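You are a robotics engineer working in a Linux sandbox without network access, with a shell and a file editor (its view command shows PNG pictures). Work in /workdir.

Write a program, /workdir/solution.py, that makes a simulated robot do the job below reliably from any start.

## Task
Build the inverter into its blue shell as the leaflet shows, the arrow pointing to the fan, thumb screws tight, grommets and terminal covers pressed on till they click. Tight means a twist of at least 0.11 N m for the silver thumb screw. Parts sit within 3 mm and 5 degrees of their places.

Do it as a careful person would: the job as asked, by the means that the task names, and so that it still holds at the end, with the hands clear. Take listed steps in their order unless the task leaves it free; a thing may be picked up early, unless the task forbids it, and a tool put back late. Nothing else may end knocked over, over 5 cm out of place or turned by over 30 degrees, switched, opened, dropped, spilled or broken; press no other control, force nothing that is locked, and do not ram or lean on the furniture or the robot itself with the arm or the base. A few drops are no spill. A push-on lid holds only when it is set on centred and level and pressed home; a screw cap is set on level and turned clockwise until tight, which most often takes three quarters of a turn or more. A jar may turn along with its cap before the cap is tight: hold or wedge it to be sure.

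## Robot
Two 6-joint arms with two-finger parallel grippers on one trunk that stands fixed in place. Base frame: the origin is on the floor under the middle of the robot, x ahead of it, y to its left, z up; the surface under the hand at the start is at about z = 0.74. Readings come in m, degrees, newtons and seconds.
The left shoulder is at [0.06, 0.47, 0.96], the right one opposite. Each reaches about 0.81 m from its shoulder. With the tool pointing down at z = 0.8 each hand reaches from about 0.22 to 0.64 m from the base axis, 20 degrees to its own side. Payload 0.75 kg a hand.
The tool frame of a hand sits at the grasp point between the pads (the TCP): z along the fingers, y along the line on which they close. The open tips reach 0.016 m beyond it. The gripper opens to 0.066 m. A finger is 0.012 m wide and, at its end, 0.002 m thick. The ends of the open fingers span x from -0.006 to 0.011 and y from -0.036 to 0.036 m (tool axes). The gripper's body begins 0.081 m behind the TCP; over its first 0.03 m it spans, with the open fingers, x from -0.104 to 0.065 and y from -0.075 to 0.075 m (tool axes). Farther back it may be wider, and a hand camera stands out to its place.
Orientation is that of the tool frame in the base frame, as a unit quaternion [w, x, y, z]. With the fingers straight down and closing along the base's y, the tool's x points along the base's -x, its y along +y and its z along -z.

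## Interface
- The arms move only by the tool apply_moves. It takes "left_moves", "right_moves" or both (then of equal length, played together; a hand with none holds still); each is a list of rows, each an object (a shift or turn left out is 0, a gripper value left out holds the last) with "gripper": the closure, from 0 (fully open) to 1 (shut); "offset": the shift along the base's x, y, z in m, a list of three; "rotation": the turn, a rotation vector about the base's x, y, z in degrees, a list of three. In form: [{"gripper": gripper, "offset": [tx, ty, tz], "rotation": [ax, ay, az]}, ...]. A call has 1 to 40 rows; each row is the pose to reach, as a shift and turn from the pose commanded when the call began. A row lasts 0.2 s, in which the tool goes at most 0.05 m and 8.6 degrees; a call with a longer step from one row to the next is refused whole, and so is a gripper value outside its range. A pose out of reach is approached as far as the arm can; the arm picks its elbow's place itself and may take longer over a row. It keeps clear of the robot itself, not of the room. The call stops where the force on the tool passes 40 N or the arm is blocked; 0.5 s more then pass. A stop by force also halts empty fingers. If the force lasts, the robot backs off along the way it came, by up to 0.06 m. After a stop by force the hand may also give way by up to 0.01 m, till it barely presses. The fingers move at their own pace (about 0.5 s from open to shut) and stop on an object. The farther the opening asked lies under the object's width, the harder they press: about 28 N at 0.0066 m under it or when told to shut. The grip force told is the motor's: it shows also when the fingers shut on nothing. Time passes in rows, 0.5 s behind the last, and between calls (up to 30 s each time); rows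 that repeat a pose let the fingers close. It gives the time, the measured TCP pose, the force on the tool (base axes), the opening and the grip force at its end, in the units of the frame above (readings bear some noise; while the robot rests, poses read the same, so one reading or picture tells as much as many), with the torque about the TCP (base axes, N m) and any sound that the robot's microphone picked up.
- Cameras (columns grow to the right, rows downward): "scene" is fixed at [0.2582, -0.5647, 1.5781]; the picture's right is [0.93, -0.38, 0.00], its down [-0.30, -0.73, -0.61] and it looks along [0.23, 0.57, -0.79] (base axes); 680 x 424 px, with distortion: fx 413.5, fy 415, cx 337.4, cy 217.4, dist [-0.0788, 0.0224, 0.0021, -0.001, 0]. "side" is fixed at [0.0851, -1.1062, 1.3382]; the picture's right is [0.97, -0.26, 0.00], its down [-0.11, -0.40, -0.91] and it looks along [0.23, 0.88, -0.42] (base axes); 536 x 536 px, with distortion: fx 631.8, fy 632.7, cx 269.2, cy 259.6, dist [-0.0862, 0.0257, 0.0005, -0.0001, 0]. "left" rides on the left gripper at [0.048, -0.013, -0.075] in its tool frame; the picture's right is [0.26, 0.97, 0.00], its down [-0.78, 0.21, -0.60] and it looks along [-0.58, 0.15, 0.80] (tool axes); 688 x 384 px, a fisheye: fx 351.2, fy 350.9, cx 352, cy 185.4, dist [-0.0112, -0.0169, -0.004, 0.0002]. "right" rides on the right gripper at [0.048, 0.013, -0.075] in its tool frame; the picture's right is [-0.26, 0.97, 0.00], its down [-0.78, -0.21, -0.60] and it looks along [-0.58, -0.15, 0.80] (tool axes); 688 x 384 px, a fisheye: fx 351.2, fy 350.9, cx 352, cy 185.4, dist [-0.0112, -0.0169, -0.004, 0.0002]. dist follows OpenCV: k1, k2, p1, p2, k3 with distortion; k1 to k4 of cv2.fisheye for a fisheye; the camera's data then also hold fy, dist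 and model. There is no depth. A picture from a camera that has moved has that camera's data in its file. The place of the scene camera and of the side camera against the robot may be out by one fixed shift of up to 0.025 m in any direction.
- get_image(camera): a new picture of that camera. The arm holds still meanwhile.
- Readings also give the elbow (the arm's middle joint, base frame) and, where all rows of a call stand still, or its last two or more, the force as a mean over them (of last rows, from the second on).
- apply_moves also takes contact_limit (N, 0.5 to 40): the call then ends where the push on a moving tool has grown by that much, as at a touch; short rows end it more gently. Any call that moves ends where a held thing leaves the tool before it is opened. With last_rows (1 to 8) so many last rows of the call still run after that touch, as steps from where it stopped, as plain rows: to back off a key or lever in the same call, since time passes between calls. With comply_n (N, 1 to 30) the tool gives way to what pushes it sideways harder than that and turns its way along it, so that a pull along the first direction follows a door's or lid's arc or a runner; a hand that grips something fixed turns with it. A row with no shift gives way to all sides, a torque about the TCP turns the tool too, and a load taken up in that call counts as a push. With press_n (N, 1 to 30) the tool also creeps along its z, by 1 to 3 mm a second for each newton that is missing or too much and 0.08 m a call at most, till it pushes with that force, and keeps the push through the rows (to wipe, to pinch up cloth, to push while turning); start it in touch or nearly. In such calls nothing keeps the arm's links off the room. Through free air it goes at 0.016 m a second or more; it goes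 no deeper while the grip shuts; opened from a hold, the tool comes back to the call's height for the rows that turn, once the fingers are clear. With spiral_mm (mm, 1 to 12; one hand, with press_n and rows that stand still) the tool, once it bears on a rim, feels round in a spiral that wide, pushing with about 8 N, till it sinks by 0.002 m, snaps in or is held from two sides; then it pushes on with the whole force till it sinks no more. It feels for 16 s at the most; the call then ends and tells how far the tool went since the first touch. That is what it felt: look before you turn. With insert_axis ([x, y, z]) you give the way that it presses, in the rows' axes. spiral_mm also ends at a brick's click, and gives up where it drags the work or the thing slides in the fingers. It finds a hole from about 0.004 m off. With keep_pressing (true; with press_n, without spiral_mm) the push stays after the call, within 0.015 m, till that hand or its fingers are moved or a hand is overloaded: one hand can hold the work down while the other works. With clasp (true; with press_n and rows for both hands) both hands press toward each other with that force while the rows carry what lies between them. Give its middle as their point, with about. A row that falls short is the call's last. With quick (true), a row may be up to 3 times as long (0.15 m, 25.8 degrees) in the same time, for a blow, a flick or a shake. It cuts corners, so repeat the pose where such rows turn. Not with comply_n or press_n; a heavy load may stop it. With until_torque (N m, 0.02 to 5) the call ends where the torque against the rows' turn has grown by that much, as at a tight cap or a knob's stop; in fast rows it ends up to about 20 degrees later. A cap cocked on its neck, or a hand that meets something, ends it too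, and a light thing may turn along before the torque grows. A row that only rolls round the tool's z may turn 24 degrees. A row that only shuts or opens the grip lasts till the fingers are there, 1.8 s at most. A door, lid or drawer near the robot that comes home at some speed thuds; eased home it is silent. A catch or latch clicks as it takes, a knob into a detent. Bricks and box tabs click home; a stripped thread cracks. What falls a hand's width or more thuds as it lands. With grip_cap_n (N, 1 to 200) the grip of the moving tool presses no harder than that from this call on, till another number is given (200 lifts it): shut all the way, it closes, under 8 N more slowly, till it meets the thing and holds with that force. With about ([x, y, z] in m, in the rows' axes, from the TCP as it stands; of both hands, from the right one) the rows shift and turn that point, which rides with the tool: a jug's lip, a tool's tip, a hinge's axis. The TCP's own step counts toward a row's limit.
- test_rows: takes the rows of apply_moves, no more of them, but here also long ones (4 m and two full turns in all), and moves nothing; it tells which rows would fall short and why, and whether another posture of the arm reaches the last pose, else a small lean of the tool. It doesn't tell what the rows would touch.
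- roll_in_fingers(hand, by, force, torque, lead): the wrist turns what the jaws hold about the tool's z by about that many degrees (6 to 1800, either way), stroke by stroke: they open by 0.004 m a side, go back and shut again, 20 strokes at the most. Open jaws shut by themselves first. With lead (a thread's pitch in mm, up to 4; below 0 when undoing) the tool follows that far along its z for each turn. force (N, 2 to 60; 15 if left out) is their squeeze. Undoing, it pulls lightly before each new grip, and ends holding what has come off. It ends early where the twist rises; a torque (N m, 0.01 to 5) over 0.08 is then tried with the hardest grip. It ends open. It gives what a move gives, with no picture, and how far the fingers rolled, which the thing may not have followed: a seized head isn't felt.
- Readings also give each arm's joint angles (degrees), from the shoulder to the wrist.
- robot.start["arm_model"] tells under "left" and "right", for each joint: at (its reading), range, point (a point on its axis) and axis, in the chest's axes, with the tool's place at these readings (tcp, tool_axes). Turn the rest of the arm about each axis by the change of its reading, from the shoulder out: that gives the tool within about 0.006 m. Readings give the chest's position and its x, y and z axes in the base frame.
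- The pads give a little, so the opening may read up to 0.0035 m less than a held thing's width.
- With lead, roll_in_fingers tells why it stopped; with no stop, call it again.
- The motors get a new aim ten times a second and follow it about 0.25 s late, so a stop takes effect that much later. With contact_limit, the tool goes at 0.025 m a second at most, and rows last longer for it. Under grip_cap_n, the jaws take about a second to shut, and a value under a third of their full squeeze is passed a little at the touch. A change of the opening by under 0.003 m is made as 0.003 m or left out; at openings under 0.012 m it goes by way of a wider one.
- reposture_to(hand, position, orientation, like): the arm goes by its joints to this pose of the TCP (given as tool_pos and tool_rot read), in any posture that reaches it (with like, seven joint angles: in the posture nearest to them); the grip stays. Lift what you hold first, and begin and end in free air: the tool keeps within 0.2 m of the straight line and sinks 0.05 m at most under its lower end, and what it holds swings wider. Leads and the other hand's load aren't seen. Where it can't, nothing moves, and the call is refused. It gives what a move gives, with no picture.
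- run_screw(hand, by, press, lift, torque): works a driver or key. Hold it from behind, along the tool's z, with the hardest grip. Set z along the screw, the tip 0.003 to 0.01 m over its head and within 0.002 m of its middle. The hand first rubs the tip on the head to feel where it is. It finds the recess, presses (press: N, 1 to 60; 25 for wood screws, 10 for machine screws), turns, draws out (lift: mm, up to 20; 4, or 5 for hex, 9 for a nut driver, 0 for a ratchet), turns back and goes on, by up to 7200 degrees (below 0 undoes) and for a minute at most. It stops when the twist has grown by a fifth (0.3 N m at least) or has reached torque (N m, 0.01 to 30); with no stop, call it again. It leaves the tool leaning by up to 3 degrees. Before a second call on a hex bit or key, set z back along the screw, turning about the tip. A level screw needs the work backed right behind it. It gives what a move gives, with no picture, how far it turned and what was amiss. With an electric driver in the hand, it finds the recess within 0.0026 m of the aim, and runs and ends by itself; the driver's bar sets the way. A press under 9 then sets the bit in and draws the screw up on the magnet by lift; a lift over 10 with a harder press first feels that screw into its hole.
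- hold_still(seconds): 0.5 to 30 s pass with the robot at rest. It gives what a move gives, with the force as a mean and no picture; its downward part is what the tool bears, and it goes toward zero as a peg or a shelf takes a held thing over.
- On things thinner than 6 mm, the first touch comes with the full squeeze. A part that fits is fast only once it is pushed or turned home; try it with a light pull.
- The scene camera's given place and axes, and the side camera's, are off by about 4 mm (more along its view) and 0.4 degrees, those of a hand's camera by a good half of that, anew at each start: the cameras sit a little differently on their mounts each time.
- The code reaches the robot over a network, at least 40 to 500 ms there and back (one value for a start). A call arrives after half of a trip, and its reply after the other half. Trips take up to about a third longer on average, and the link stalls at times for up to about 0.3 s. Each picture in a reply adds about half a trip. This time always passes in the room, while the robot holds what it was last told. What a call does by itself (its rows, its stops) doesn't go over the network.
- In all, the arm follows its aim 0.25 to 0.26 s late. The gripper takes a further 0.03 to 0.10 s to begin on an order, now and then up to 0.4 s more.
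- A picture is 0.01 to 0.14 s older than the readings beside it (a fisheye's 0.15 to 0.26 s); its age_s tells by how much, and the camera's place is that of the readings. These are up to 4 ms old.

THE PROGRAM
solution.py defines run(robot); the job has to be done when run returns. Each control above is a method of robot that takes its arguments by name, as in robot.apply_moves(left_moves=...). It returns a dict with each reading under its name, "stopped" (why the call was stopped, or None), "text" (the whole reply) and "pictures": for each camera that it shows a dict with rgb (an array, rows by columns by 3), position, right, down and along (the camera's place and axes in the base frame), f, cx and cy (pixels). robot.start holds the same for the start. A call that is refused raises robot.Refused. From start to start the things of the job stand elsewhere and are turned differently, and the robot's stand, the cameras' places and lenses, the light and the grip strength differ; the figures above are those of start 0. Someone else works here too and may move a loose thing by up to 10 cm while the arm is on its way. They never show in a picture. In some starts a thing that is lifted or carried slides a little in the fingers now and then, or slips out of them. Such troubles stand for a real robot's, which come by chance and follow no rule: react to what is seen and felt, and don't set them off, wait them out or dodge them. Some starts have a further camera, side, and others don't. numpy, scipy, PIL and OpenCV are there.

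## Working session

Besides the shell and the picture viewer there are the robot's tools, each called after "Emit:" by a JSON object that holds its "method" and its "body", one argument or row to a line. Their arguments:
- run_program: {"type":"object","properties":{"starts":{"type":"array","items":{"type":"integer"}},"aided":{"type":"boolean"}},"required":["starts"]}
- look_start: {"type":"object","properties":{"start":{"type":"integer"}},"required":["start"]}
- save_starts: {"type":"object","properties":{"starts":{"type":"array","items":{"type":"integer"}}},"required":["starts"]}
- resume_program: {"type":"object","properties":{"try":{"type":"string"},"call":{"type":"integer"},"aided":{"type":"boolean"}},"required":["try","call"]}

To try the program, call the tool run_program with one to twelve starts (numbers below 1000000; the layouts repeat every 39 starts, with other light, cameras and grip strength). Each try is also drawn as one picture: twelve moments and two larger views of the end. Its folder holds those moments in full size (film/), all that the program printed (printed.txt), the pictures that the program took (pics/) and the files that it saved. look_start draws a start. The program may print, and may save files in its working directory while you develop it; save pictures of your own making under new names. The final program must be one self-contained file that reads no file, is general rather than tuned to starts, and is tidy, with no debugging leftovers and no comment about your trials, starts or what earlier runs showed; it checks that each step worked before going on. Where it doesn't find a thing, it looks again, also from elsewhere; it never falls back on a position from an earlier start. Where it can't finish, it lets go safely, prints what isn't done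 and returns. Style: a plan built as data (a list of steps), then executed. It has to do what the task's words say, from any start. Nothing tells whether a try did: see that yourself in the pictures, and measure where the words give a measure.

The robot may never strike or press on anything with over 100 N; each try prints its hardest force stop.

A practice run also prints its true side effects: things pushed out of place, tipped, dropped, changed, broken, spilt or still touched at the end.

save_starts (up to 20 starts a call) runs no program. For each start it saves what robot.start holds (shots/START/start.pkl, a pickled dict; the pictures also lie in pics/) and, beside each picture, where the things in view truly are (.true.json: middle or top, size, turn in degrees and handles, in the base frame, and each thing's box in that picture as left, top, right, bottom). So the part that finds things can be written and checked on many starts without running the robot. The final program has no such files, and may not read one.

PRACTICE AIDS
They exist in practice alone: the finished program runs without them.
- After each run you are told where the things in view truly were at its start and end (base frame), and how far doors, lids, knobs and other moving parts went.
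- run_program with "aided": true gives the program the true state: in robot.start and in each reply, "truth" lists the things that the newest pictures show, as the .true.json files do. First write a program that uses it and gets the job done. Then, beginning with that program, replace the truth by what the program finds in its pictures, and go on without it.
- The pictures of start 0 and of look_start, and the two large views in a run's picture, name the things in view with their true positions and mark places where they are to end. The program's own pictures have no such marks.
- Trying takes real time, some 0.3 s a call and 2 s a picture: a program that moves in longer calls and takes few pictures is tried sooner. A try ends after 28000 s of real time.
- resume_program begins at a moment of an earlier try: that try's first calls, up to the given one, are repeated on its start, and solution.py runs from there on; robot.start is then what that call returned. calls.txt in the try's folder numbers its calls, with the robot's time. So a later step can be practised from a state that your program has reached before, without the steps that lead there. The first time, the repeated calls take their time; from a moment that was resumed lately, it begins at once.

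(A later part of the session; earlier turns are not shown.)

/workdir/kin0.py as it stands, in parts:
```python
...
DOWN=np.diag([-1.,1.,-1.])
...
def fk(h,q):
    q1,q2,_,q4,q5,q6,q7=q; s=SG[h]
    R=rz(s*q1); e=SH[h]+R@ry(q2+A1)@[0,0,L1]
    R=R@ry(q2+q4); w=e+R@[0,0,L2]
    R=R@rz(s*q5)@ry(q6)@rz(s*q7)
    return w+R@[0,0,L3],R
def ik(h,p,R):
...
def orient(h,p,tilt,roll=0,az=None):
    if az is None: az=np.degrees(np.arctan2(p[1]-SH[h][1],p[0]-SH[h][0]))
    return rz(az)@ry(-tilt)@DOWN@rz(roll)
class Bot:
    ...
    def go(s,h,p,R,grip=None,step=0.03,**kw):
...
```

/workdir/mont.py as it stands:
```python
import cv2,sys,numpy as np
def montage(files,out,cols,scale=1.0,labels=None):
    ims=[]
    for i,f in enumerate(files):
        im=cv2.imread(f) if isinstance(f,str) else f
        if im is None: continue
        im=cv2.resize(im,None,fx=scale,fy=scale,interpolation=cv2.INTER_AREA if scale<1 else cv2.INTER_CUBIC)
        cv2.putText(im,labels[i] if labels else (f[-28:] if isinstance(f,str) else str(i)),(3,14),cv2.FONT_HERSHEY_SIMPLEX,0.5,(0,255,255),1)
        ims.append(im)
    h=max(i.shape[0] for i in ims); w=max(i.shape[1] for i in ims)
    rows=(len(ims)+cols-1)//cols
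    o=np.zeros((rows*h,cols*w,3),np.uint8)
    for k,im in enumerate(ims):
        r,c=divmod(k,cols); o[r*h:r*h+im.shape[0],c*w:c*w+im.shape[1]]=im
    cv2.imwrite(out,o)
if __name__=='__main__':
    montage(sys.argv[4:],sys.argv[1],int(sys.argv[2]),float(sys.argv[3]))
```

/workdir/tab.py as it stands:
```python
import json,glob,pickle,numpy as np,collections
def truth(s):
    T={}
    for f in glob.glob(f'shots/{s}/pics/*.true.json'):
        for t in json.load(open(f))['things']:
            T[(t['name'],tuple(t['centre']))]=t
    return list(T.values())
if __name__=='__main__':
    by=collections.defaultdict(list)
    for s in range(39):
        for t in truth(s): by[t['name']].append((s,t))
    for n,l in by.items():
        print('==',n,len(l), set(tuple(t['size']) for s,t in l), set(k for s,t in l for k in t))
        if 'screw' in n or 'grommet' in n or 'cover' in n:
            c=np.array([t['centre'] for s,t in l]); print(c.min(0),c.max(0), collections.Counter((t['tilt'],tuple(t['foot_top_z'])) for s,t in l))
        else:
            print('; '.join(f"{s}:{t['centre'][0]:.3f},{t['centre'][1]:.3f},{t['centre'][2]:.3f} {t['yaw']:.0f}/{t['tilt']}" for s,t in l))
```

View /workdir/v/a.png

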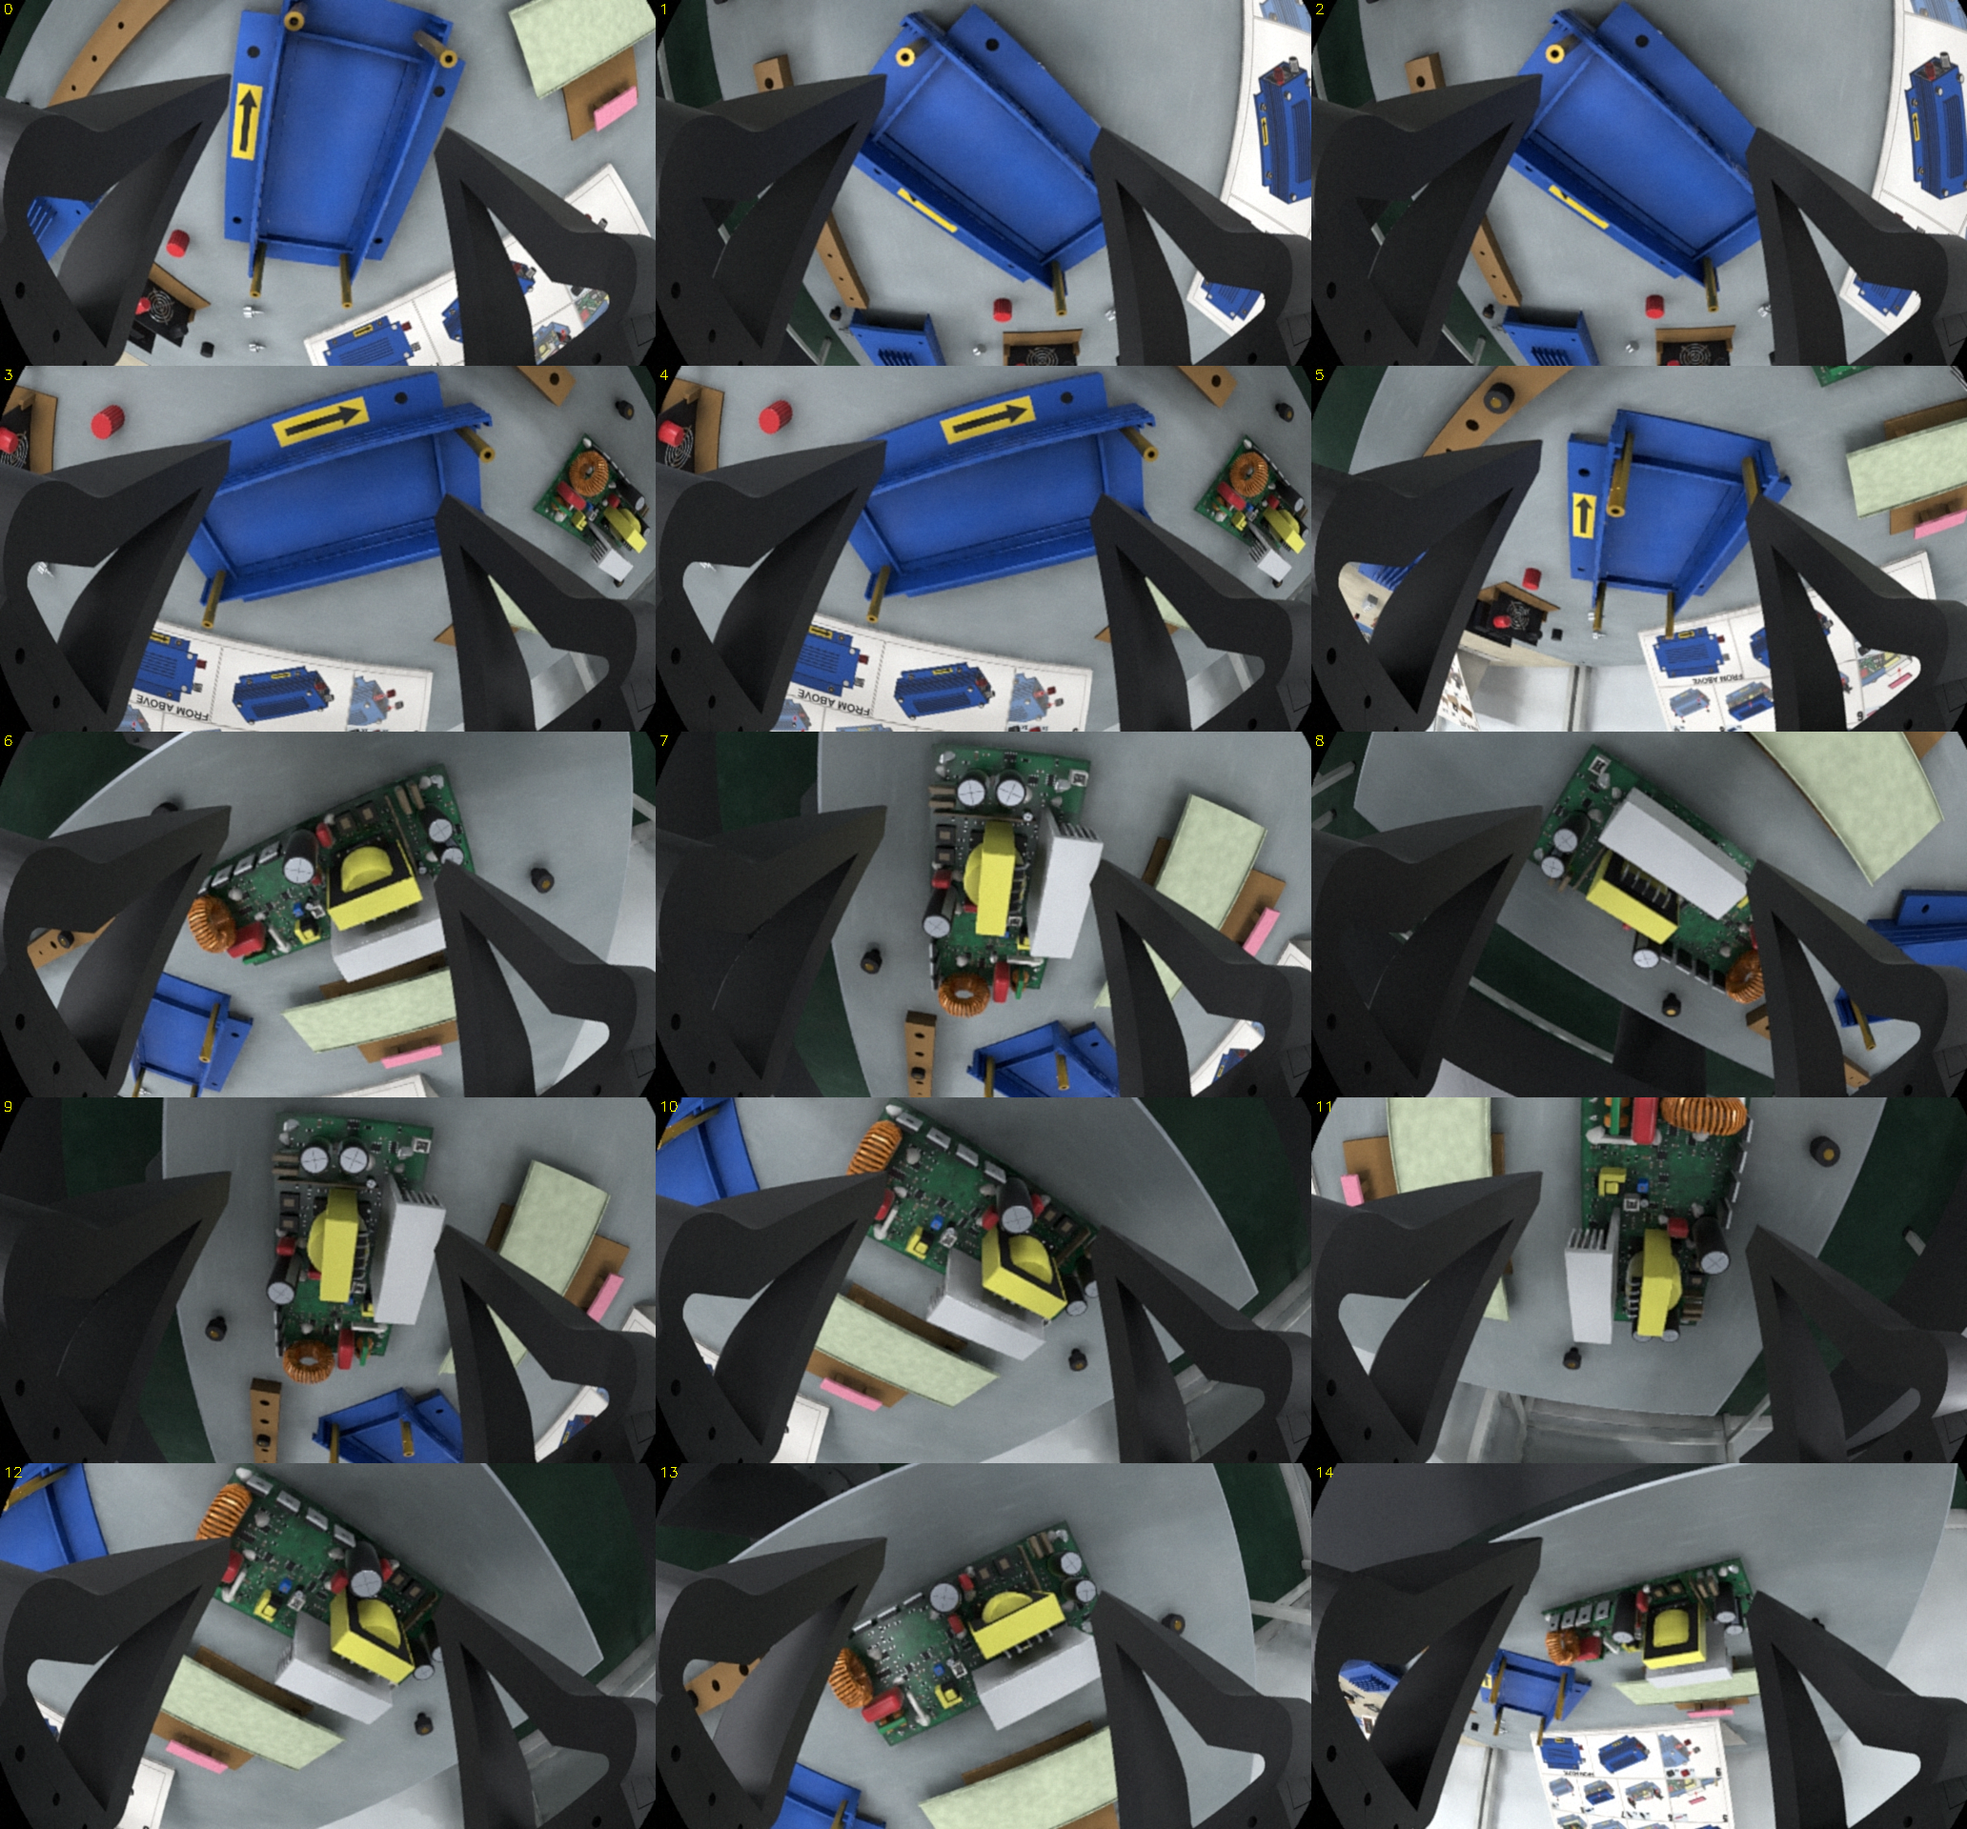

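View /workdir/v/b.png

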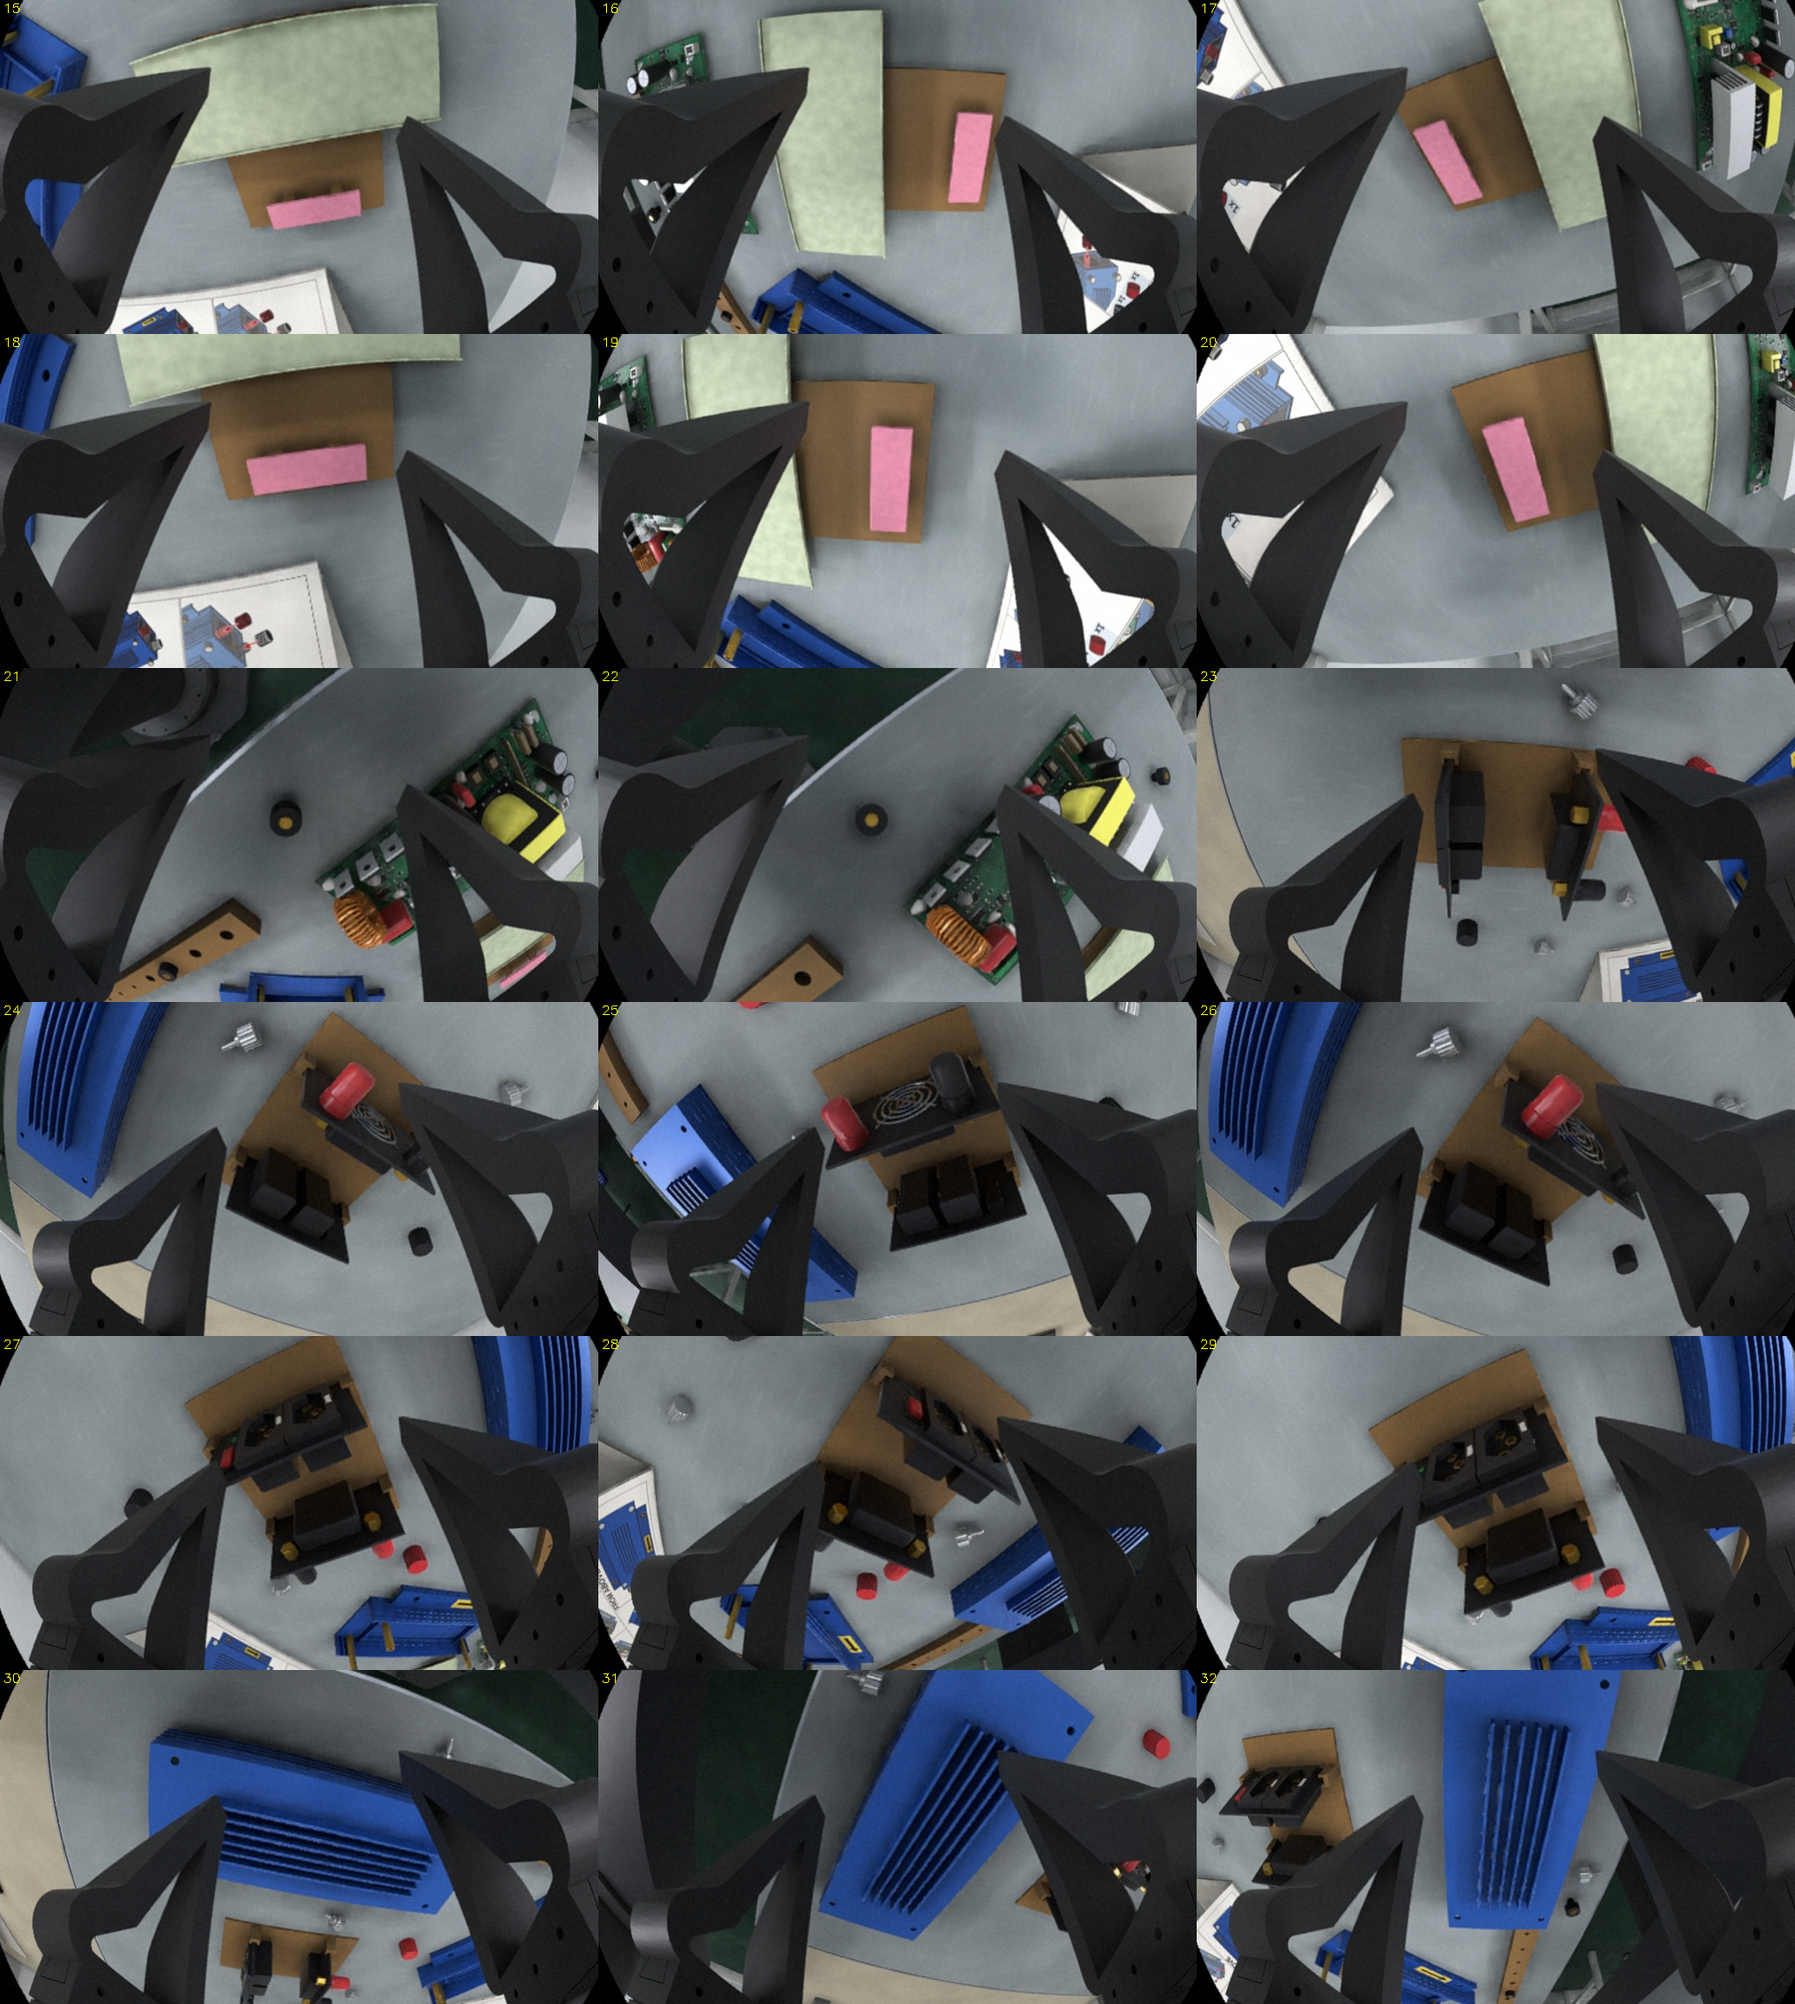

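```bash
cd /workdir; python3 - <<'E'
import pickle,numpy as np
from kin0 import *
np.set_printoptions(linewidth=200,precision=1,suppress=True)
M=pickle.load(open('runs/005_start0/mv.pkl','rb'))
I=[0,1,3,4,5,6]
for m in M[:50]:
    if m['q0'] is None: continue
    print(m['h'][0],m['qc'][I].round(0),'d',(m['qc']-m['q0'])[I].round(0),'e',(m['q']-m['qc'])[I],np.array(m['f']))
E
```

```text
r [  5. -22. 114.  -0.  88.   5.] d [-36. -30.  25.   0.   4. -36.] e [-0.3  0.6 -1.1  0.3  0.7 -0.3] [7.9 1.1 2.1]
l [54. 25. 62. -0. 94. 31.] d [ -7.   4.   4.  -0.  -8. -30.] e [-0.  -1.1  0.1  0.5  0.3  0.1] [ 1.3 -1.9  5. ]
l [47. 36. 72. -0. 71.  2.] d [ -7.  11.  11.   0. -22. -29.] e [-0.3 -0.7  0.   1.1  0.9 -0.5] [-0.8  1.3  3.1]
l [ 43.  36.  63.   0.  81. -32.] d [ -4.  -0.  -9.   0.  10. -34.] e [-0.4 -0.2  0.2  1.1  1.2 -0.4] [-11.7   9.6  -2.8]
l [ 39.  42.  62.  -0.  76. -66.] d [ -4.   6.  -1.  -0.  -5. -34.] e [-0.3  0.3 -1.1  1.   2.8 -0.4] [-6.6  5.9  0.6]
l [ 39.  40.  57.   0.  84. -66.] d [ 0. -2. -6.  0.  8.  0.] e [-0.3  2.4 -0.7  1.   2.2 -0.4] [-3.1  2.  -6. ]
l [ 39.  42.  62.  -0.  76. -66.] d [ 0.  2.  6. -0. -8.  0.] e [-0.4  0.3 -1.4  1.   2.4 -0.4] [ 2.5 -2.8  2.8]
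l [46. 44. 49. -0. 87.  1.] d [  7.   2. -13.  -0.  11.  67.] e [-0.7 -0.6  1.   1.3  0.  -0.8] [-11.3  12.2  -3.6]
l [53. 52. 43.  0. 85. 68.] d [ 7.  9. -7.  0. -2. 67.] e [-0.2 -1.9  3.7 -0.  -1.6 -0.3] [-11.5  14.1  -0.4]
l [53. 52. 33. -0. 94. 68.] d [ 0. -0. -9. -0.  9.  0.] e [-0.  -2.1  4.5  0.  -2.5 -0.1] [-12.2  16.2  -4.2]
l [53. 52. 43.  0. 85. 68.] d [ 0.  0.  9.  0. -9.  0.] e [-0.1 -1.5  2.1 -0.  -1.4 -0.1] [ 3.5 -3.8  3.4]
l [53. 25. 86. -6. 58. 41.] d [  0. -28.  43.  -6. -27. -27.] e [-0.1  1.   0.5  0.9 -0.2 -0.4] [  7.6 -11.3  -1.3]
l [ 50.  14. 119.  -5.  22.   9.] d [ -4. -11.  34.   1. -36. -32.] e [-0.4  0.6 -0.   3.1  0.8 -3.4] [ 5.9 -7.6 -2.7]
l [ 43.   1. 123.  -0.  43.   5.] d [ -6. -12.   4.   5.  21.  -4.] e [-0.8  0.1 -0.4  2.   1.1 -2. ] [ 5.3 -7.1 -0.7]
l [ 34.   5. 133.   0.  43.   3.] d [-9.  3.  9.  0. -0. -2.] e [-0.4 -2.2  0.2  1.4  1.4 -1.4] [ 1.6 -2.3  4.5]
l [ 29.  -1. 128.   0.  54. -33.] d [ -6.  -6.  -5.   0.  11. -36.] e [-1.1  0.1  0.2  1.6  1.7 -1.9] [-1.2 -0.9 -5.6]
l [ 24.   7. 129.  -0.  44. -68.] d [ -5.   9.   1.  -0. -10. -35.] e [-0.9 -1.  -1.   1.4  2.9 -1.8] [ 1.1 -1.4  3.5]
l [ 23.   5. 119.   0.  55. -98.] d [ -1.  -2. -10.   0.  12. -31.] e [-0.5  1.1 -0.6  0.5  3.  -0.6] [-2.   0.4 -5.1]
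l [  23.   16.  116.   -0.   48. -129.] d [ -0.  10.  -3.  -0.  -7. -30.] e [-0.  -0.5 -0.7 -0.5  3.6  0.7] [-8.7  2.7  1.2]
l [ 23.   5. 119.  -0.  55. -98.] d [  0. -10.   3.   0.   7.  30.] e [-0.5  1.2 -1.6  0.2  2.9 -0.7] [ 8.9 -2.8 -3. ]
l [ 24.   7. 129.  -0.  44. -68.] d [  1.   2.  10.   0. -12.  31.] e [-0.8 -1.  -1.3  0.9  3.5 -1.6] [ 1.9 -0.2  4. ]
l [ 33.   2. 123.   0.  54.   1.] d [ 9. -5. -5.  0. 11. 69.] e [-1.2  0.2  0.4  1.4  1.2 -2.3] [-1.1  1.4 -4.8]
l [ 41.  11. 123.  -0.  46.  70.] d [ 8.  9. -0. -0. -9. 68.] e [-0.4 -1.8  1.   0.1  0.3 -0.5] [-2.9  3.4  0.9]
l [ 39.   9. 114.  -0.  57.  98.] d [-2. -2. -9.  0. 11. 28.] e [ 0.4  0.   1.2 -0.8  0.   0.5] [ 0.4 -1.  -4.6]
l [ 38.  19. 111.  -0.  50. 126.] d [-2. 10. -3.  0. -7. 28.] e [ 0.5 -1.3  0.9 -1.2  0.9  1.2] [-7.5  6.5  1.5]
l [ 39.   9. 114.  -0.  57.  98.] d [  2. -10.   3.   0.   7. -28.] e [ 0.2  0.2  0.1 -1.1  0.1  1.3] [ 7.7 -6.6 -1.9]
l [ 41.  11. 123.  -0.  46.  70.] d [  2.   2.   9.   0. -11. -28.] e [-0.1 -1.8  0.8 -0.4  0.2  0.5] [ 3.1 -1.3  3.4]
l [ 35.  10. 111.   4.  71.  32.] d [ -6.  -1. -12.   4.  25. -38.] e [-0.5 -1.   1.   0.5  0.3 -0.4] [-5.4  3.3 -3.3]
l [ 34.  22. 106.   1.  77.   2.] d [ -2.  12.  -6.  -4.   7. -30.] e [-0.5 -1.2  0.9  1.1  0.5 -0.7] [-9.2  5.   0.1]
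l [ 37. -12. 137.  -0.  52.   5.] d [  3. -34.  32.  -1. -25.   3.] e [-1.3 -0.1 -0.9  1.5  1.9 -2. ] [ 7.3 -4.   0.4]
l [ 51. -27. 173. -61.  11.  78.] d [ 14. -16.  36. -61. -41.  73.] e [ -7.3  -2.4  -6.5  48.1   8.  -54.2] [ 6.6 -4.3 -1. ]
l [ 28.  -6. 137.   1.  34.   1.] d [-23.  21. -36.  62.  23. -77.] e [-1.3  1.4 -6.3  2.2  9.7 -2.8] [-7.3  2.4 -0.5]
l [23. 28. 98.  0. 54.  2.] d [ -5.  34. -39.  -1.  20.   1.] e [-0.6  2.4 -7.4  1.4 10.1 -1.5] [-10.6   3.4   0.5]
l [ 19.  26.  91.  -0.  63. -42.] d [ -4.  -3.  -7.  -0.   9. -44.] e [ 1.1  4.9 -8.5 -2.  10.1  1.9] [-1.3 -0.3 -2.9]
l [ 15.  33.  89.   0.  58. -86.] d [ -4.   7.  -2.   0.  -5. -44.] e [ 1.9  1.5 -6.1 -4.5  6.9  3.9] [ 1.2 -0.4  2.5]
l [21. 30. 83. -0. 67.  0.] d [ 6. -3. -6. -0.  9. 86.] e [-0.7  4.4 -9.4  1.2 10.8 -1.2] [-8.7  3.6 -1.2]
l [27. 37. 81. -0. 62. 86.] d [ 6.  7. -2. -0. -5. 86.] e [-2.   0.1 -3.6  4.8  3.1 -3.9] [ 3.3 -1.1  4.2]
l [24. 33. 80. -0. 67. 44.] d [ -3.  -4.  -1.   0.   6. -42.] e [-1.4  4.1 -7.2  3.9  7.9 -2.1] [-6.7  2.4 -3.4]
l [20. 38. 83. -0. 59.  1.] d [ -3.   5.   3.   0.  -8. -42.] e [ -0.3   3.5 -10.1   1.5  11.4  -0.8] [ 3.6 -1.8  3.3]
l [ 18.  36.  76.  -0.  68. -42.] d [ -3.  -2.  -6.   0.   9. -43.] e [  0.8   5.8 -10.1  -2.   11.    1.7] [-2.7  0.  -3.2]
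l [ 15.  43.  74.   0.  63. -84.] d [ -3.   7.  -2.   0.  -5. -43.] e [ 1.9  2.  -7.3 -4.3  7.3  3.4] [ 3.5 -1.5  4. ]
l [19. 40. 69.  0. 71.  0.] d [ 4. -3. -5. -0.  8. 84.] e [ -0.7   5.5 -12.3   1.2  12.4  -1. ] [-15.7   6.5  -1.5]
l [24. 46. 67. -0. 66. 84.] d [ 4.  6. -2. -0. -5. 84.] e [-1.9  0.9 -4.8  4.5  4.  -3.2] [ 4.5 -0.9  3.4]
l [ 33.  20. 106.  -0.  54.  39.] d [ 10. -27.  39.   0. -12. -45.] e [-2.1  3.2 -6.4  3.9  8.3 -3.3] [ 9.8 -5.6 -1.8]
l [ 51.  13. 133.   0.  34.   2.] d [ 18.  -7.  27.   0. -20. -37.] e [-2.1  1.7 -6.1  1.6 10.4 -3. ] [ 6.2 -5.2 -3.2]
l [ 51.  15. 117.   0.  63.   1.] d [ -0.   2. -16.   0.  29.  -1.] e [-1.7  1.8 -5.5  0.8  8.6 -2. ] [-5.   6.3  0.4]
l [ 51.  32. 104.   1.  74.   1.] d [ -0.  17. -13.   0.  11.  -0.] e [-1.4  1.5 -4.8  0.4  8.1 -1.3] [-6.2  7.3  1.5]
l [ 27. -17. 110.   0.  87.  27.] d [-24. -49.   6.  -1.  13.  26.] e [-2.4  5.6 -6.7  2.7  6.6 -2.7] [-1.4 -0.1 -5.9]
r [ 21.  -1. 104.   0.  76.   7.] d [ 16.  21. -10.   0. -12.   2.] e [-0.5 -1.1  0.9  0.6  0.  -0.3] [-8.1 -3.3 -1.4]
r [29. 32. 89.  0. 59.  2.] d [  8.  33. -15.   0. -17.  -5.] e [-0.4 -0.7  0.9  1.   0.3 -0.7] [-8.4 -4.4  1.2]
```

```bash
cd /workdir; cat > solution.py <<'E'
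import sys; sys.path.insert(0,'/workdir')
from kin0 import *
def run(robot):
    b=Bot(robot)
    h='left'
    p=np.array([0.40,0.12,0.88]); R=orient(h,p,0,10)
    b.go('right',[0.3,-0.45,1.05],DOWN)
    b.go(h,p,R); q0=ik(h,p,R)
    out=[]
    for j in (0,1,3,4,5,6):
        for a in list(np.arange(0.4,2.1,0.4))+list(np.arange(1.6,-2.1,-0.4))+list(np.arange(-1.6,0.1,0.4)):
            q=q0.copy(); q[j]+=a
            r=b.go(h,*fk(h,q)); out.append((j,a,q,{k:v for k,v in r.items() if k.startswith(h)}))
    pickle.dump(out,open('hy.pkl','wb'))
E
```

```text
(no output)
```

Emit:
{"method": "run_program", "body": {
  "starts": [0,1,2]
}}

```text
start 0: the program ran to its end; ended at 143 s after 122 calls; force stops 0; side effects: none; picture: runs/006_start0/film.png
truly, at the start (base frame, m): blue lower shell middle [0.477, 0.053, 0.769], turned -45.0 degrees; pale green insulating liner middle [0.475, 0.295, 0.758], turned -90.0 degrees; tested circuit board middle [0.352, 0.29, 0.764], turned 5.0 degrees; pink thermal pad middle [0.56, 0.295, 0.758], turned -90.0 degrees; blue finned upper shell middle [0.344, -0.252, 0.761], turned -90.0 degrees; black fan end middle [0.52, -0.199, 0.771], turned 180.0 degrees; black outlet end middle [0.52, -0.27, 0.77], turned 0.0 degrees; black rubber grommet middle [0.395, 0.423, 0.749], turned 57.0 degrees; silver thumb screw middle [0.439, -0.211, 0.747], turned -124.0 degrees; black rubber grommet middle [0.27, -0.141, 0.749], turned 172.0 degrees; silver thumb screw middle [0.264, -0.187, 0.747], turned -174.0 degrees; black rubber grommet middle [0.273, 0.22, 0.749], turned 153.0 degrees; silver thumb screw middle [0.673, -0.188, 0.747], turned 66.0 degrees; black rubber grommet middle [0.309, 0.071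, 0.754], turned 85.0 degrees; silver thumb screw middle [0.598, -0.126, 0.747], turned 60.0 degrees; black terminal cover middle [0.645, -0.267, 0.749], turned -41.0 degrees
truly, at the end (base frame, m): blue lower shell middle [0.477, 0.053, 0.769], turned -45.0 degrees; pale green insulating liner middle [0.475, 0.295, 0.758], turned -90.0 degrees; tested circuit board middle [0.352, 0.29, 0.764], turned 5.0 degrees; pink thermal pad middle [0.56, 0.295, 0.758], turned -90.0 degrees; blue finned upper shell middle [0.344, -0.252, 0.761], turned -90.0 degrees; black fan end middle [0.52, -0.199, 0.771], turned 180.0 degrees; black outlet end middle [0.52, -0.27, 0.77], turned 0.0 degrees; black rubber grommet middle [0.395, 0.423, 0.749], turned 57.0 degrees; silver thumb screw middle [0.439, -0.211, 0.747], turned -124.0 degrees; black rubber grommet middle [0.27, -0.141, 0.749], turned 172.0 degrees; silver thumb screw middle [0.264, -0.187, 0.747], turned -174.0 degrees; black rubber grommet middle [0.273, 0.22, 0.749], turned 153.0 degrees; silver thumb screw middle [0.673, -0.188, 0.747], turned 66.0 degrees; black rubber grommet middle [0.309, 0.071, 0.754], turned 85.0 degrees; silver thumb screw middle [0.598, -0.126, 0.747], turned 60.0 degrees; black terminal cover middle [0.645, -0.267, 0.749], turned -41.0 degrees

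start 1: the program ran to its end; ended at 172 s after 122 calls; force stops 0; side effects: none; picture: runs/006_start1/film.png
truly, at the start (base frame, m): blue lower shell middle [0.457, 0.06, 0.769], turned -118.0 degrees; pale green insulating liner middle [0.425, 0.345, 0.758], turned -90.0 degrees; tested circuit board middle [0.269, 0.406, 0.764], turned 167.0 degrees; pink thermal pad middle [0.496, 0.344, 0.752], turned -93.0 degrees; blue finned upper shell middle [0.351, -0.376, 0.761], turned -24.0 degrees; black fan end middle [0.47, -0.149, 0.771], turned 180.0 degrees; black outlet end middle [0.47, -0.22, 0.77], turned 0.0 degrees; black rubber grommet middle [0.588, 0.224, 0.749], turned 79.0 degrees; silver thumb screw middle [0.275, 0.265, 0.747], turned 48.0 degrees; black rubber grommet middle [0.31, -0.007, 0.749], turned -132.0 degrees; silver thumb screw middle [0.294, -0.258, 0.747], turned 25.0 degrees; black rubber grommet middle [0.292, -0.186, 0.749], turned -103.0 degrees; silver thumb screw middle [0.31, -0.118, 0.747], turned 16.0 degrees; black rubber grommet middle [0.301, 0.037, 0.749], turned 69.0 degrees; silver thumb screw middle [0.318, 0.244, 0.747], turned -14.0 degrees; black terminal cover middle [0.359, -0.129, 0.749], turned 55.0 degrees
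truly, at the end (base frame, m): blue lower shell middle [0.457, 0.06, 0.769], turned -118.0 degrees; pale green insulating liner middle [0.425, 0.345, 0.758], turned -90.0 degrees; tested circuit board middle [0.269, 0.406, 0.764], turned 167.0 degrees; pink thermal pad middle [0.496, 0.344, 0.752], turned -93.0 degrees; blue finned upper shell middle [0.351, -0.376, 0.761], turned -24.0 degrees; black fan end middle [0.47, -0.149, 0.771], turned 180.0 degrees; black outlet end middle [0.47, -0.22, 0.77], turned 0.0 degrees; black rubber grommet middle [0.588, 0.224, 0.749], turned 79.0 degrees; silver thumb screw middle [0.275, 0.265, 0.747], turned 48.0 degrees; black rubber grommet middle [0.31, -0.007, 0.749], turned -132.0 degrees; silver thumb screw middle [0.294, -0.258, 0.747], turned 25.0 degrees; black rubber grommet middle [0.292, -0.186, 0.749], turned -103.0 degrees; silver thumb screw middle [0.31, -0.118, 0.747], turned 16.0 degrees; black rubber grommet middle [0.301, 0.037, 0.749], turned 69.0 degrees; silver thumb screw middle [0.318, 0.244, 0.747], turned -14.0 degrees; black terminal cover middle [0.359, -0.129, 0.749], turned 55.0 degrees

start 2: the program ran to its end; ended at 126 s after 122 calls; force stops 0; side effects: none; picture: runs/006_start2/film.png
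truly, at the start (base frame, m): blue lower shell middle [0.554, 0.019, 0.769], turned 97.0 degrees; pale green insulating liner middle [0.475, 0.295, 0.758], turned -90.0 degrees; tested circuit board middle [0.331, 0.354, 0.764], turned 179.0 degrees; pink thermal pad middle [0.557, 0.293, 0.758], turned -86.0 degrees; blue finned upper shell middle [0.367, -0.339, 0.761], turned -88.0 degrees; black fan end middle [0.52, -0.198, 0.771], turned -180.0 degrees; black outlet end middle [0.52, -0.27, 0.77], turned 0.0 degrees; black rubber grommet middle [0.439, 0.076, 0.749], turned 33.0 degrees; silver thumb screw middle [0.386, 0.107, 0.747], turned 177.0 degrees; black rubber grommet middle [0.514, 0.185, 0.749], turned -157.0 degrees; silver thumb screw middle [0.405, -0.182, 0.747], turned -24.0 degrees; black rubber grommet middle [0.422, -0.094, 0.749], turned 115.0 degrees; silver thumb screw middle [0.281, 0.147, 0.747], turned -41.0 degrees; black rubber grommet middle [0.36, 0.198, 0.749], turned 175.0 degrees; silver thumb screw middle [0.417, -0.04, 0.747], turned -16.0 degrees; black terminal cover middle [0.704, -0.251, 0.749], turned -102.0 degrees
truly, at the end (base frame, m): blue lower shell middle [0.554, 0.019, 0.769], turned 97.0 degrees; pale green insulating liner middle [0.475, 0.295, 0.758], turned -90.0 degrees; tested circuit board middle [0.331, 0.354, 0.764], turned 179.0 degrees; pink thermal pad middle [0.557, 0.293, 0.758], turned -86.0 degrees; blue finned upper shell middle [0.367, -0.339, 0.761], turned -88.0 degrees; black fan end middle [0.52, -0.198, 0.771], turned -180.0 degrees; black outlet end middle [0.52, -0.27, 0.77], turned 0.0 degrees; black rubber grommet middle [0.439, 0.076, 0.749], turned 33.0 degrees; silver thumb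 screw middle [0.386, 0.107, 0.747], turned 177.0 degrees; black rubber grommet middle [0.514, 0.185, 0.749], turned -157.0 degrees; silver thumb screw middle [0.405, -0.182, 0.747], turned -24.0 degrees; black rubber grommet middle [0.422, -0.094, 0.749], turned 115.0 degrees; silver thumb screw middle [0.281, 0.147, 0.747], turned -41.0 degrees; black rubber grommet middle [0.36, 0.198, 0.749], turned 175.0 degrees; silver thumb screw middle [0.417, -0.04, 0.747], turned -16.0 degrees; black terminal cover middle [0.704, -0.251, 0.749], turned -102.0 degrees
```

```bash
cd /workdir; ls runs
```

```text
003_start0
004_start0
005_start0
006_start0
006_start1
006_start2
```

```bash
cd /workdir; for s in 0 1 2; do stat -c '%y %n' runs/006_start$s/solution.py runs/006_start$s/hy.pkl; done; python3 - <<'E'
import pickle,numpy as np
from kin0 import *
np.set_printoptions(linewidth=250,precision=1,suppress=True)
def jac(h,q):
    p,R=fk(h,q);J=[]
    for j in (0,1,3,4,5,6):
        q2=q.copy();q2[j]+=1e-3;p2,R2=fk(h,q2)
        J.append(np.r_[p2-p,Rot.from_matrix(R2@R.T).as_rotvec()]/np.radians(1e-3))
    return np.array(J).T
I=[0,1,3,4,5,6]
for s in range(3):
    O=pickle.load(open(f'runs/006_start{s}/hy.pkl','rb'))
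    print('start',s,O[0][2])
    for k,j in enumerate(I):
        o=[x for x in O if x[0]==j]
        e=np.array([x[3]['left_joint angles'][j]-x[2][j] for x in o])
        tau=np.array([(jac('left',np.array(x[3]['left_joint angles'])).T@np.r_[x[3]['left_contact_force'],x[3]['left_moment']])[k] for x in o])
        print(j,'e',e); print('   t',(tau*10).round(0).astype(int), 'kp',np.polyfit(np.radians(e),tau,1).round(2))
E
```

```text
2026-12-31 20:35:01.297832619 +0000 runs/006_start0/solution.py
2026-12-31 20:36:30.527317451 +0000 runs/006_start0/hy.pkl
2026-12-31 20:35:01.482229424 +0000 runs/006_start1/solution.py
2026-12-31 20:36:48.331103731 +0000 runs/006_start1/hy.pkl
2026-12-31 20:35:00.787927569 +0000 runs/006_start2/solution.py
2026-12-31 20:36:22.240399953 +0000 runs/006_start2/hy.pkl
start 0 [ 46.2  31.3   0.   79.3  -0.   69.5 -10. ]
0 e [-0.7 -0.6 -0.8 -0.6 -0.7 -0.3 -0.3 -0.2 -0.3 -0.3 -0.4 -0.4 -0.5 -0.5 -0.2 -0.6 -0.6 -0.6 -0.7 -0.7]
   t [-5 -1 -6  0  3  1  3 -1  1  0  6  5  5  7  4 -5 -5 -2 -4 -2] kp [69.6  0.7]
1 e [-0.7 -0.9 -0.7 -0.7 -1.  -0.6 -0.1  0.3  0.6  1.   1.4  1.4  1.2  1.6  1.5  1.   0.6  0.2 -0.2 -0.5]
   t [  5  -2  -4   9 -11   5  11  15  10   4  14   5  -3  14  11   3  -4  -6  -6   9] kp [20.1  0.3]
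3 e [ 0.2 -0.2  0.1  0.1  0.1  0.5  0.5  0.3  0.7  0.2  0.6  0.8  0.6  0.3  0.4  0.   0.   0.1  0.1  0.2]
   t [-22   4 -17 -20 -16   5  19  17  29  12  38  22  38  36  41 -21 -24 -14 -22 -23] kp [382.6  -1.7]
4 e [1.  1.3 1.3 1.  1.  1.4 1.3 1.3 1.2 1.3 1.2 1.4 1.8 1.4 1.7 1.3 1.4 1.  1.  1.1]
   t [-1 -1  1 -2  2  1  1  0  0  0  0  2  2  0  1 -1 -1  0 -2  0] kp [14.4 -0.3]
5 e [0.2 0.3 0.3 0.7 0.3 0.7 1.1 0.8 1.2 0.9 1.3 0.8 1.2 1.1 1.3 0.8 0.4 0.4 0.7 0.3]
   t [ -3  -6   2   9 -10  13  14   3  19   3  19  -1  13   3  12  -4 -14   1   6 -13] kp [120.2  -1.3]
6 e [-1.1 -1.3 -1.5 -1.1 -1.4 -1.  -0.9 -0.5 -0.8 -0.6 -0.5 -0.5 -0.8 -0.4 -0.6 -1.  -1.1 -1.3 -1.4 -1.6]
   t [ 0  0 -1 -1 -1 -1  0  1  0  1  0  0  0  0  0  0  0  0  0  0] kp [5.1 0.1]
start 1 [ 46.2  31.3   0.   79.3  -0.   69.5 -10. ]
0 e [-0.5 -0.5 -0.4 -0.6 -0.5 -0.2 -0.2 -0.2 -0.2 -0.2 -0.3 -0.2 -0.3 -0.1 -0.2 -0.6 -0.6 -0.3 -0.4 -0.5]
   t [-3 -4 -1 -5  0  0 -1  1  4  7  0  7  1  0  3  1 -2 -1 -3  1] kp [66.   0.5]
1 e [-0.6 -0.6 -0.8 -0.7 -0.6 -0.2  0.2  0.6  1.   1.3  1.6  1.9  1.8  1.7  1.9  1.4  1.   0.6  0.2 -0.2]
   t [-10   0 -16  -4   1  -2  -9  -4  15  14   6  16   6   6  19  -2  -5  -8  -6  -3] kp [39.9 -0.3]
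3 e [ 0.1  0.2  0.3  0.1  0.2  0.6  0.5  0.4  0.7  0.6  0.9  0.5  0.8  0.7  0.7  0.2 -0.2  0.2 -0.1  0.2]
   t [-12 -22 -19  -6 -21  30  13  16   9  28  26  29   8  37  23  15 -14 -10 -18 -20] kp [290.9  -1.6]
4 e [0.6 0.8 1.  0.6 0.7 0.9 1.  1.1 1.1 1.2 1.  1.2 1.2 1.2 1.2 0.9 0.5 0.8 1.  0.7]
   t [-1  0  1 -1 -1  0  0  1 -2  2  0  2  1 -1  1 -1 -1 -1 -1 -2] kp [17.9 -0.3]
5 e [-0.3  0.1 -0.2  0.1 -0.3  0.2  0.6  0.6  0.6  0.5  0.2  0.6  0.5  0.2  0.  -0.2  0.2  0.1 -0.3 -0.1]
   t [-11  11  -1   1  -2   9  14   1   5   2  -7   4  -1  -6  -8   3   6  12 -12   1] kp [62.3 -0.1]
6 e [-1.1 -1.  -1.1 -0.9 -0.8 -0.4 -0.5 -0.5 -0.3 -0.4 -0.5 -0.5 -0.3 -0.4 -0.5 -1.  -0.9 -1.1 -0.8 -1. ]
   t [ 0  0  0 -1  0  0  0  0  0  0  0  0  0  0  0  0  0  0  0  0] kp [2.5 0. ]
start 2 [ 46.2  31.3   0.   79.3  -0.   69.5 -10. ]
0 e [-0.6 -0.6 -0.6 -0.4 -0.5 -0.1 -0.2 -0.3 -0.3 -0.2 -0.2 -0.3 -0.2 -0.2 -0.2 -0.6 -0.5 -0.6 -0.5 -0.6]
   t [ 1  1 -4 -4  1  1  1  4  5  3 -1  1 -2  2  2 -1 -5 -4  0  2] kp [35.8  0.3]
1 e [-0.4 -0.6 -0.5 -0.3 -0.7 -0.3  0.1  0.5  0.9  1.3  1.7  1.9  1.9  1.9  1.6  1.2  0.8  0.4  0.  -0.4]
   t [-13 -11   1   8 -14   2   9   4   8  21   9  21  15  13   3   3  -4  -8 -14 -11] kp [49.8 -0.3]
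3 e [ 0.1 -0.2 -0.2 -0.4 -0.2  0.1  0.  -0.1  0.3  0.  -0.2  0.2 -0.1  0.2 -0.4 -0.2 -0.5 -0.4 -0.7 -0.6]
   t [ -3  -4  -5 -16 -16  37  28  18   7  32  30   3  33  14  25 -17  23 -19  10 -11] kp [103.3   1.1]
4 e [0.7 0.8 0.9 1.  1.1 1.1 1.1 1.1 1.1 1.1 1.1 1.5 1.2 1.5 1.2 0.8 0.9 1.  1.1 1. ]
   t [ 0  0 -2 -2  0  2  1  0  2  0  0  0  3  1  1 -1  0 -1 -1 -1] kp [13.7 -0.2]
5 e [0.4 0.3 0.2 0.3 0.1 0.6 1.  1.1 1.1 1.  1.1 0.8 1.1 0.8 0.7 0.2 0.3 0.7 0.3 0.4]
   t [  6   3  -6  -6  -9   3   6   6   6   5   6   2   8  -1   0 -10  -3  14   0   5] kp [67.5 -0.6]
6 e [-0.9 -1.  -1.1 -1.2 -0.7 -0.8 -0.6 -0.5 -0.5 -0.5 -0.4 -0.8 -0.7 -0.6 -0.5 -0.9 -1.  -1.1 -1.1 -1.2]
   t [0 0 0 0 0 0 1 0 1 0 1 0 1 0 0 0 0 0 0 0] kp [5.9 0.1]
```

```bash
cd /workdir
python3 - <<'E'
import pickle,cv2,numpy as np
from mont import montage
L=pickle.load(open('runs/005_start0/log.pkl','rb'))
def crop(i,x0,y0,x1,y1): 
    im=L[i]['pic']['rgb'][y0:y1,x0:x1,::-1].astype(float)
    return (255*(im/255)**0.7).astype(np.uint8)
montage([crop(5,250,30,510,200),crop(0,230,0,490,170),crop(3,300,0,560,170),crop(1,140,0,400,170)],'v/a.png',2,3.5)
E
```

```text
(no output)
```

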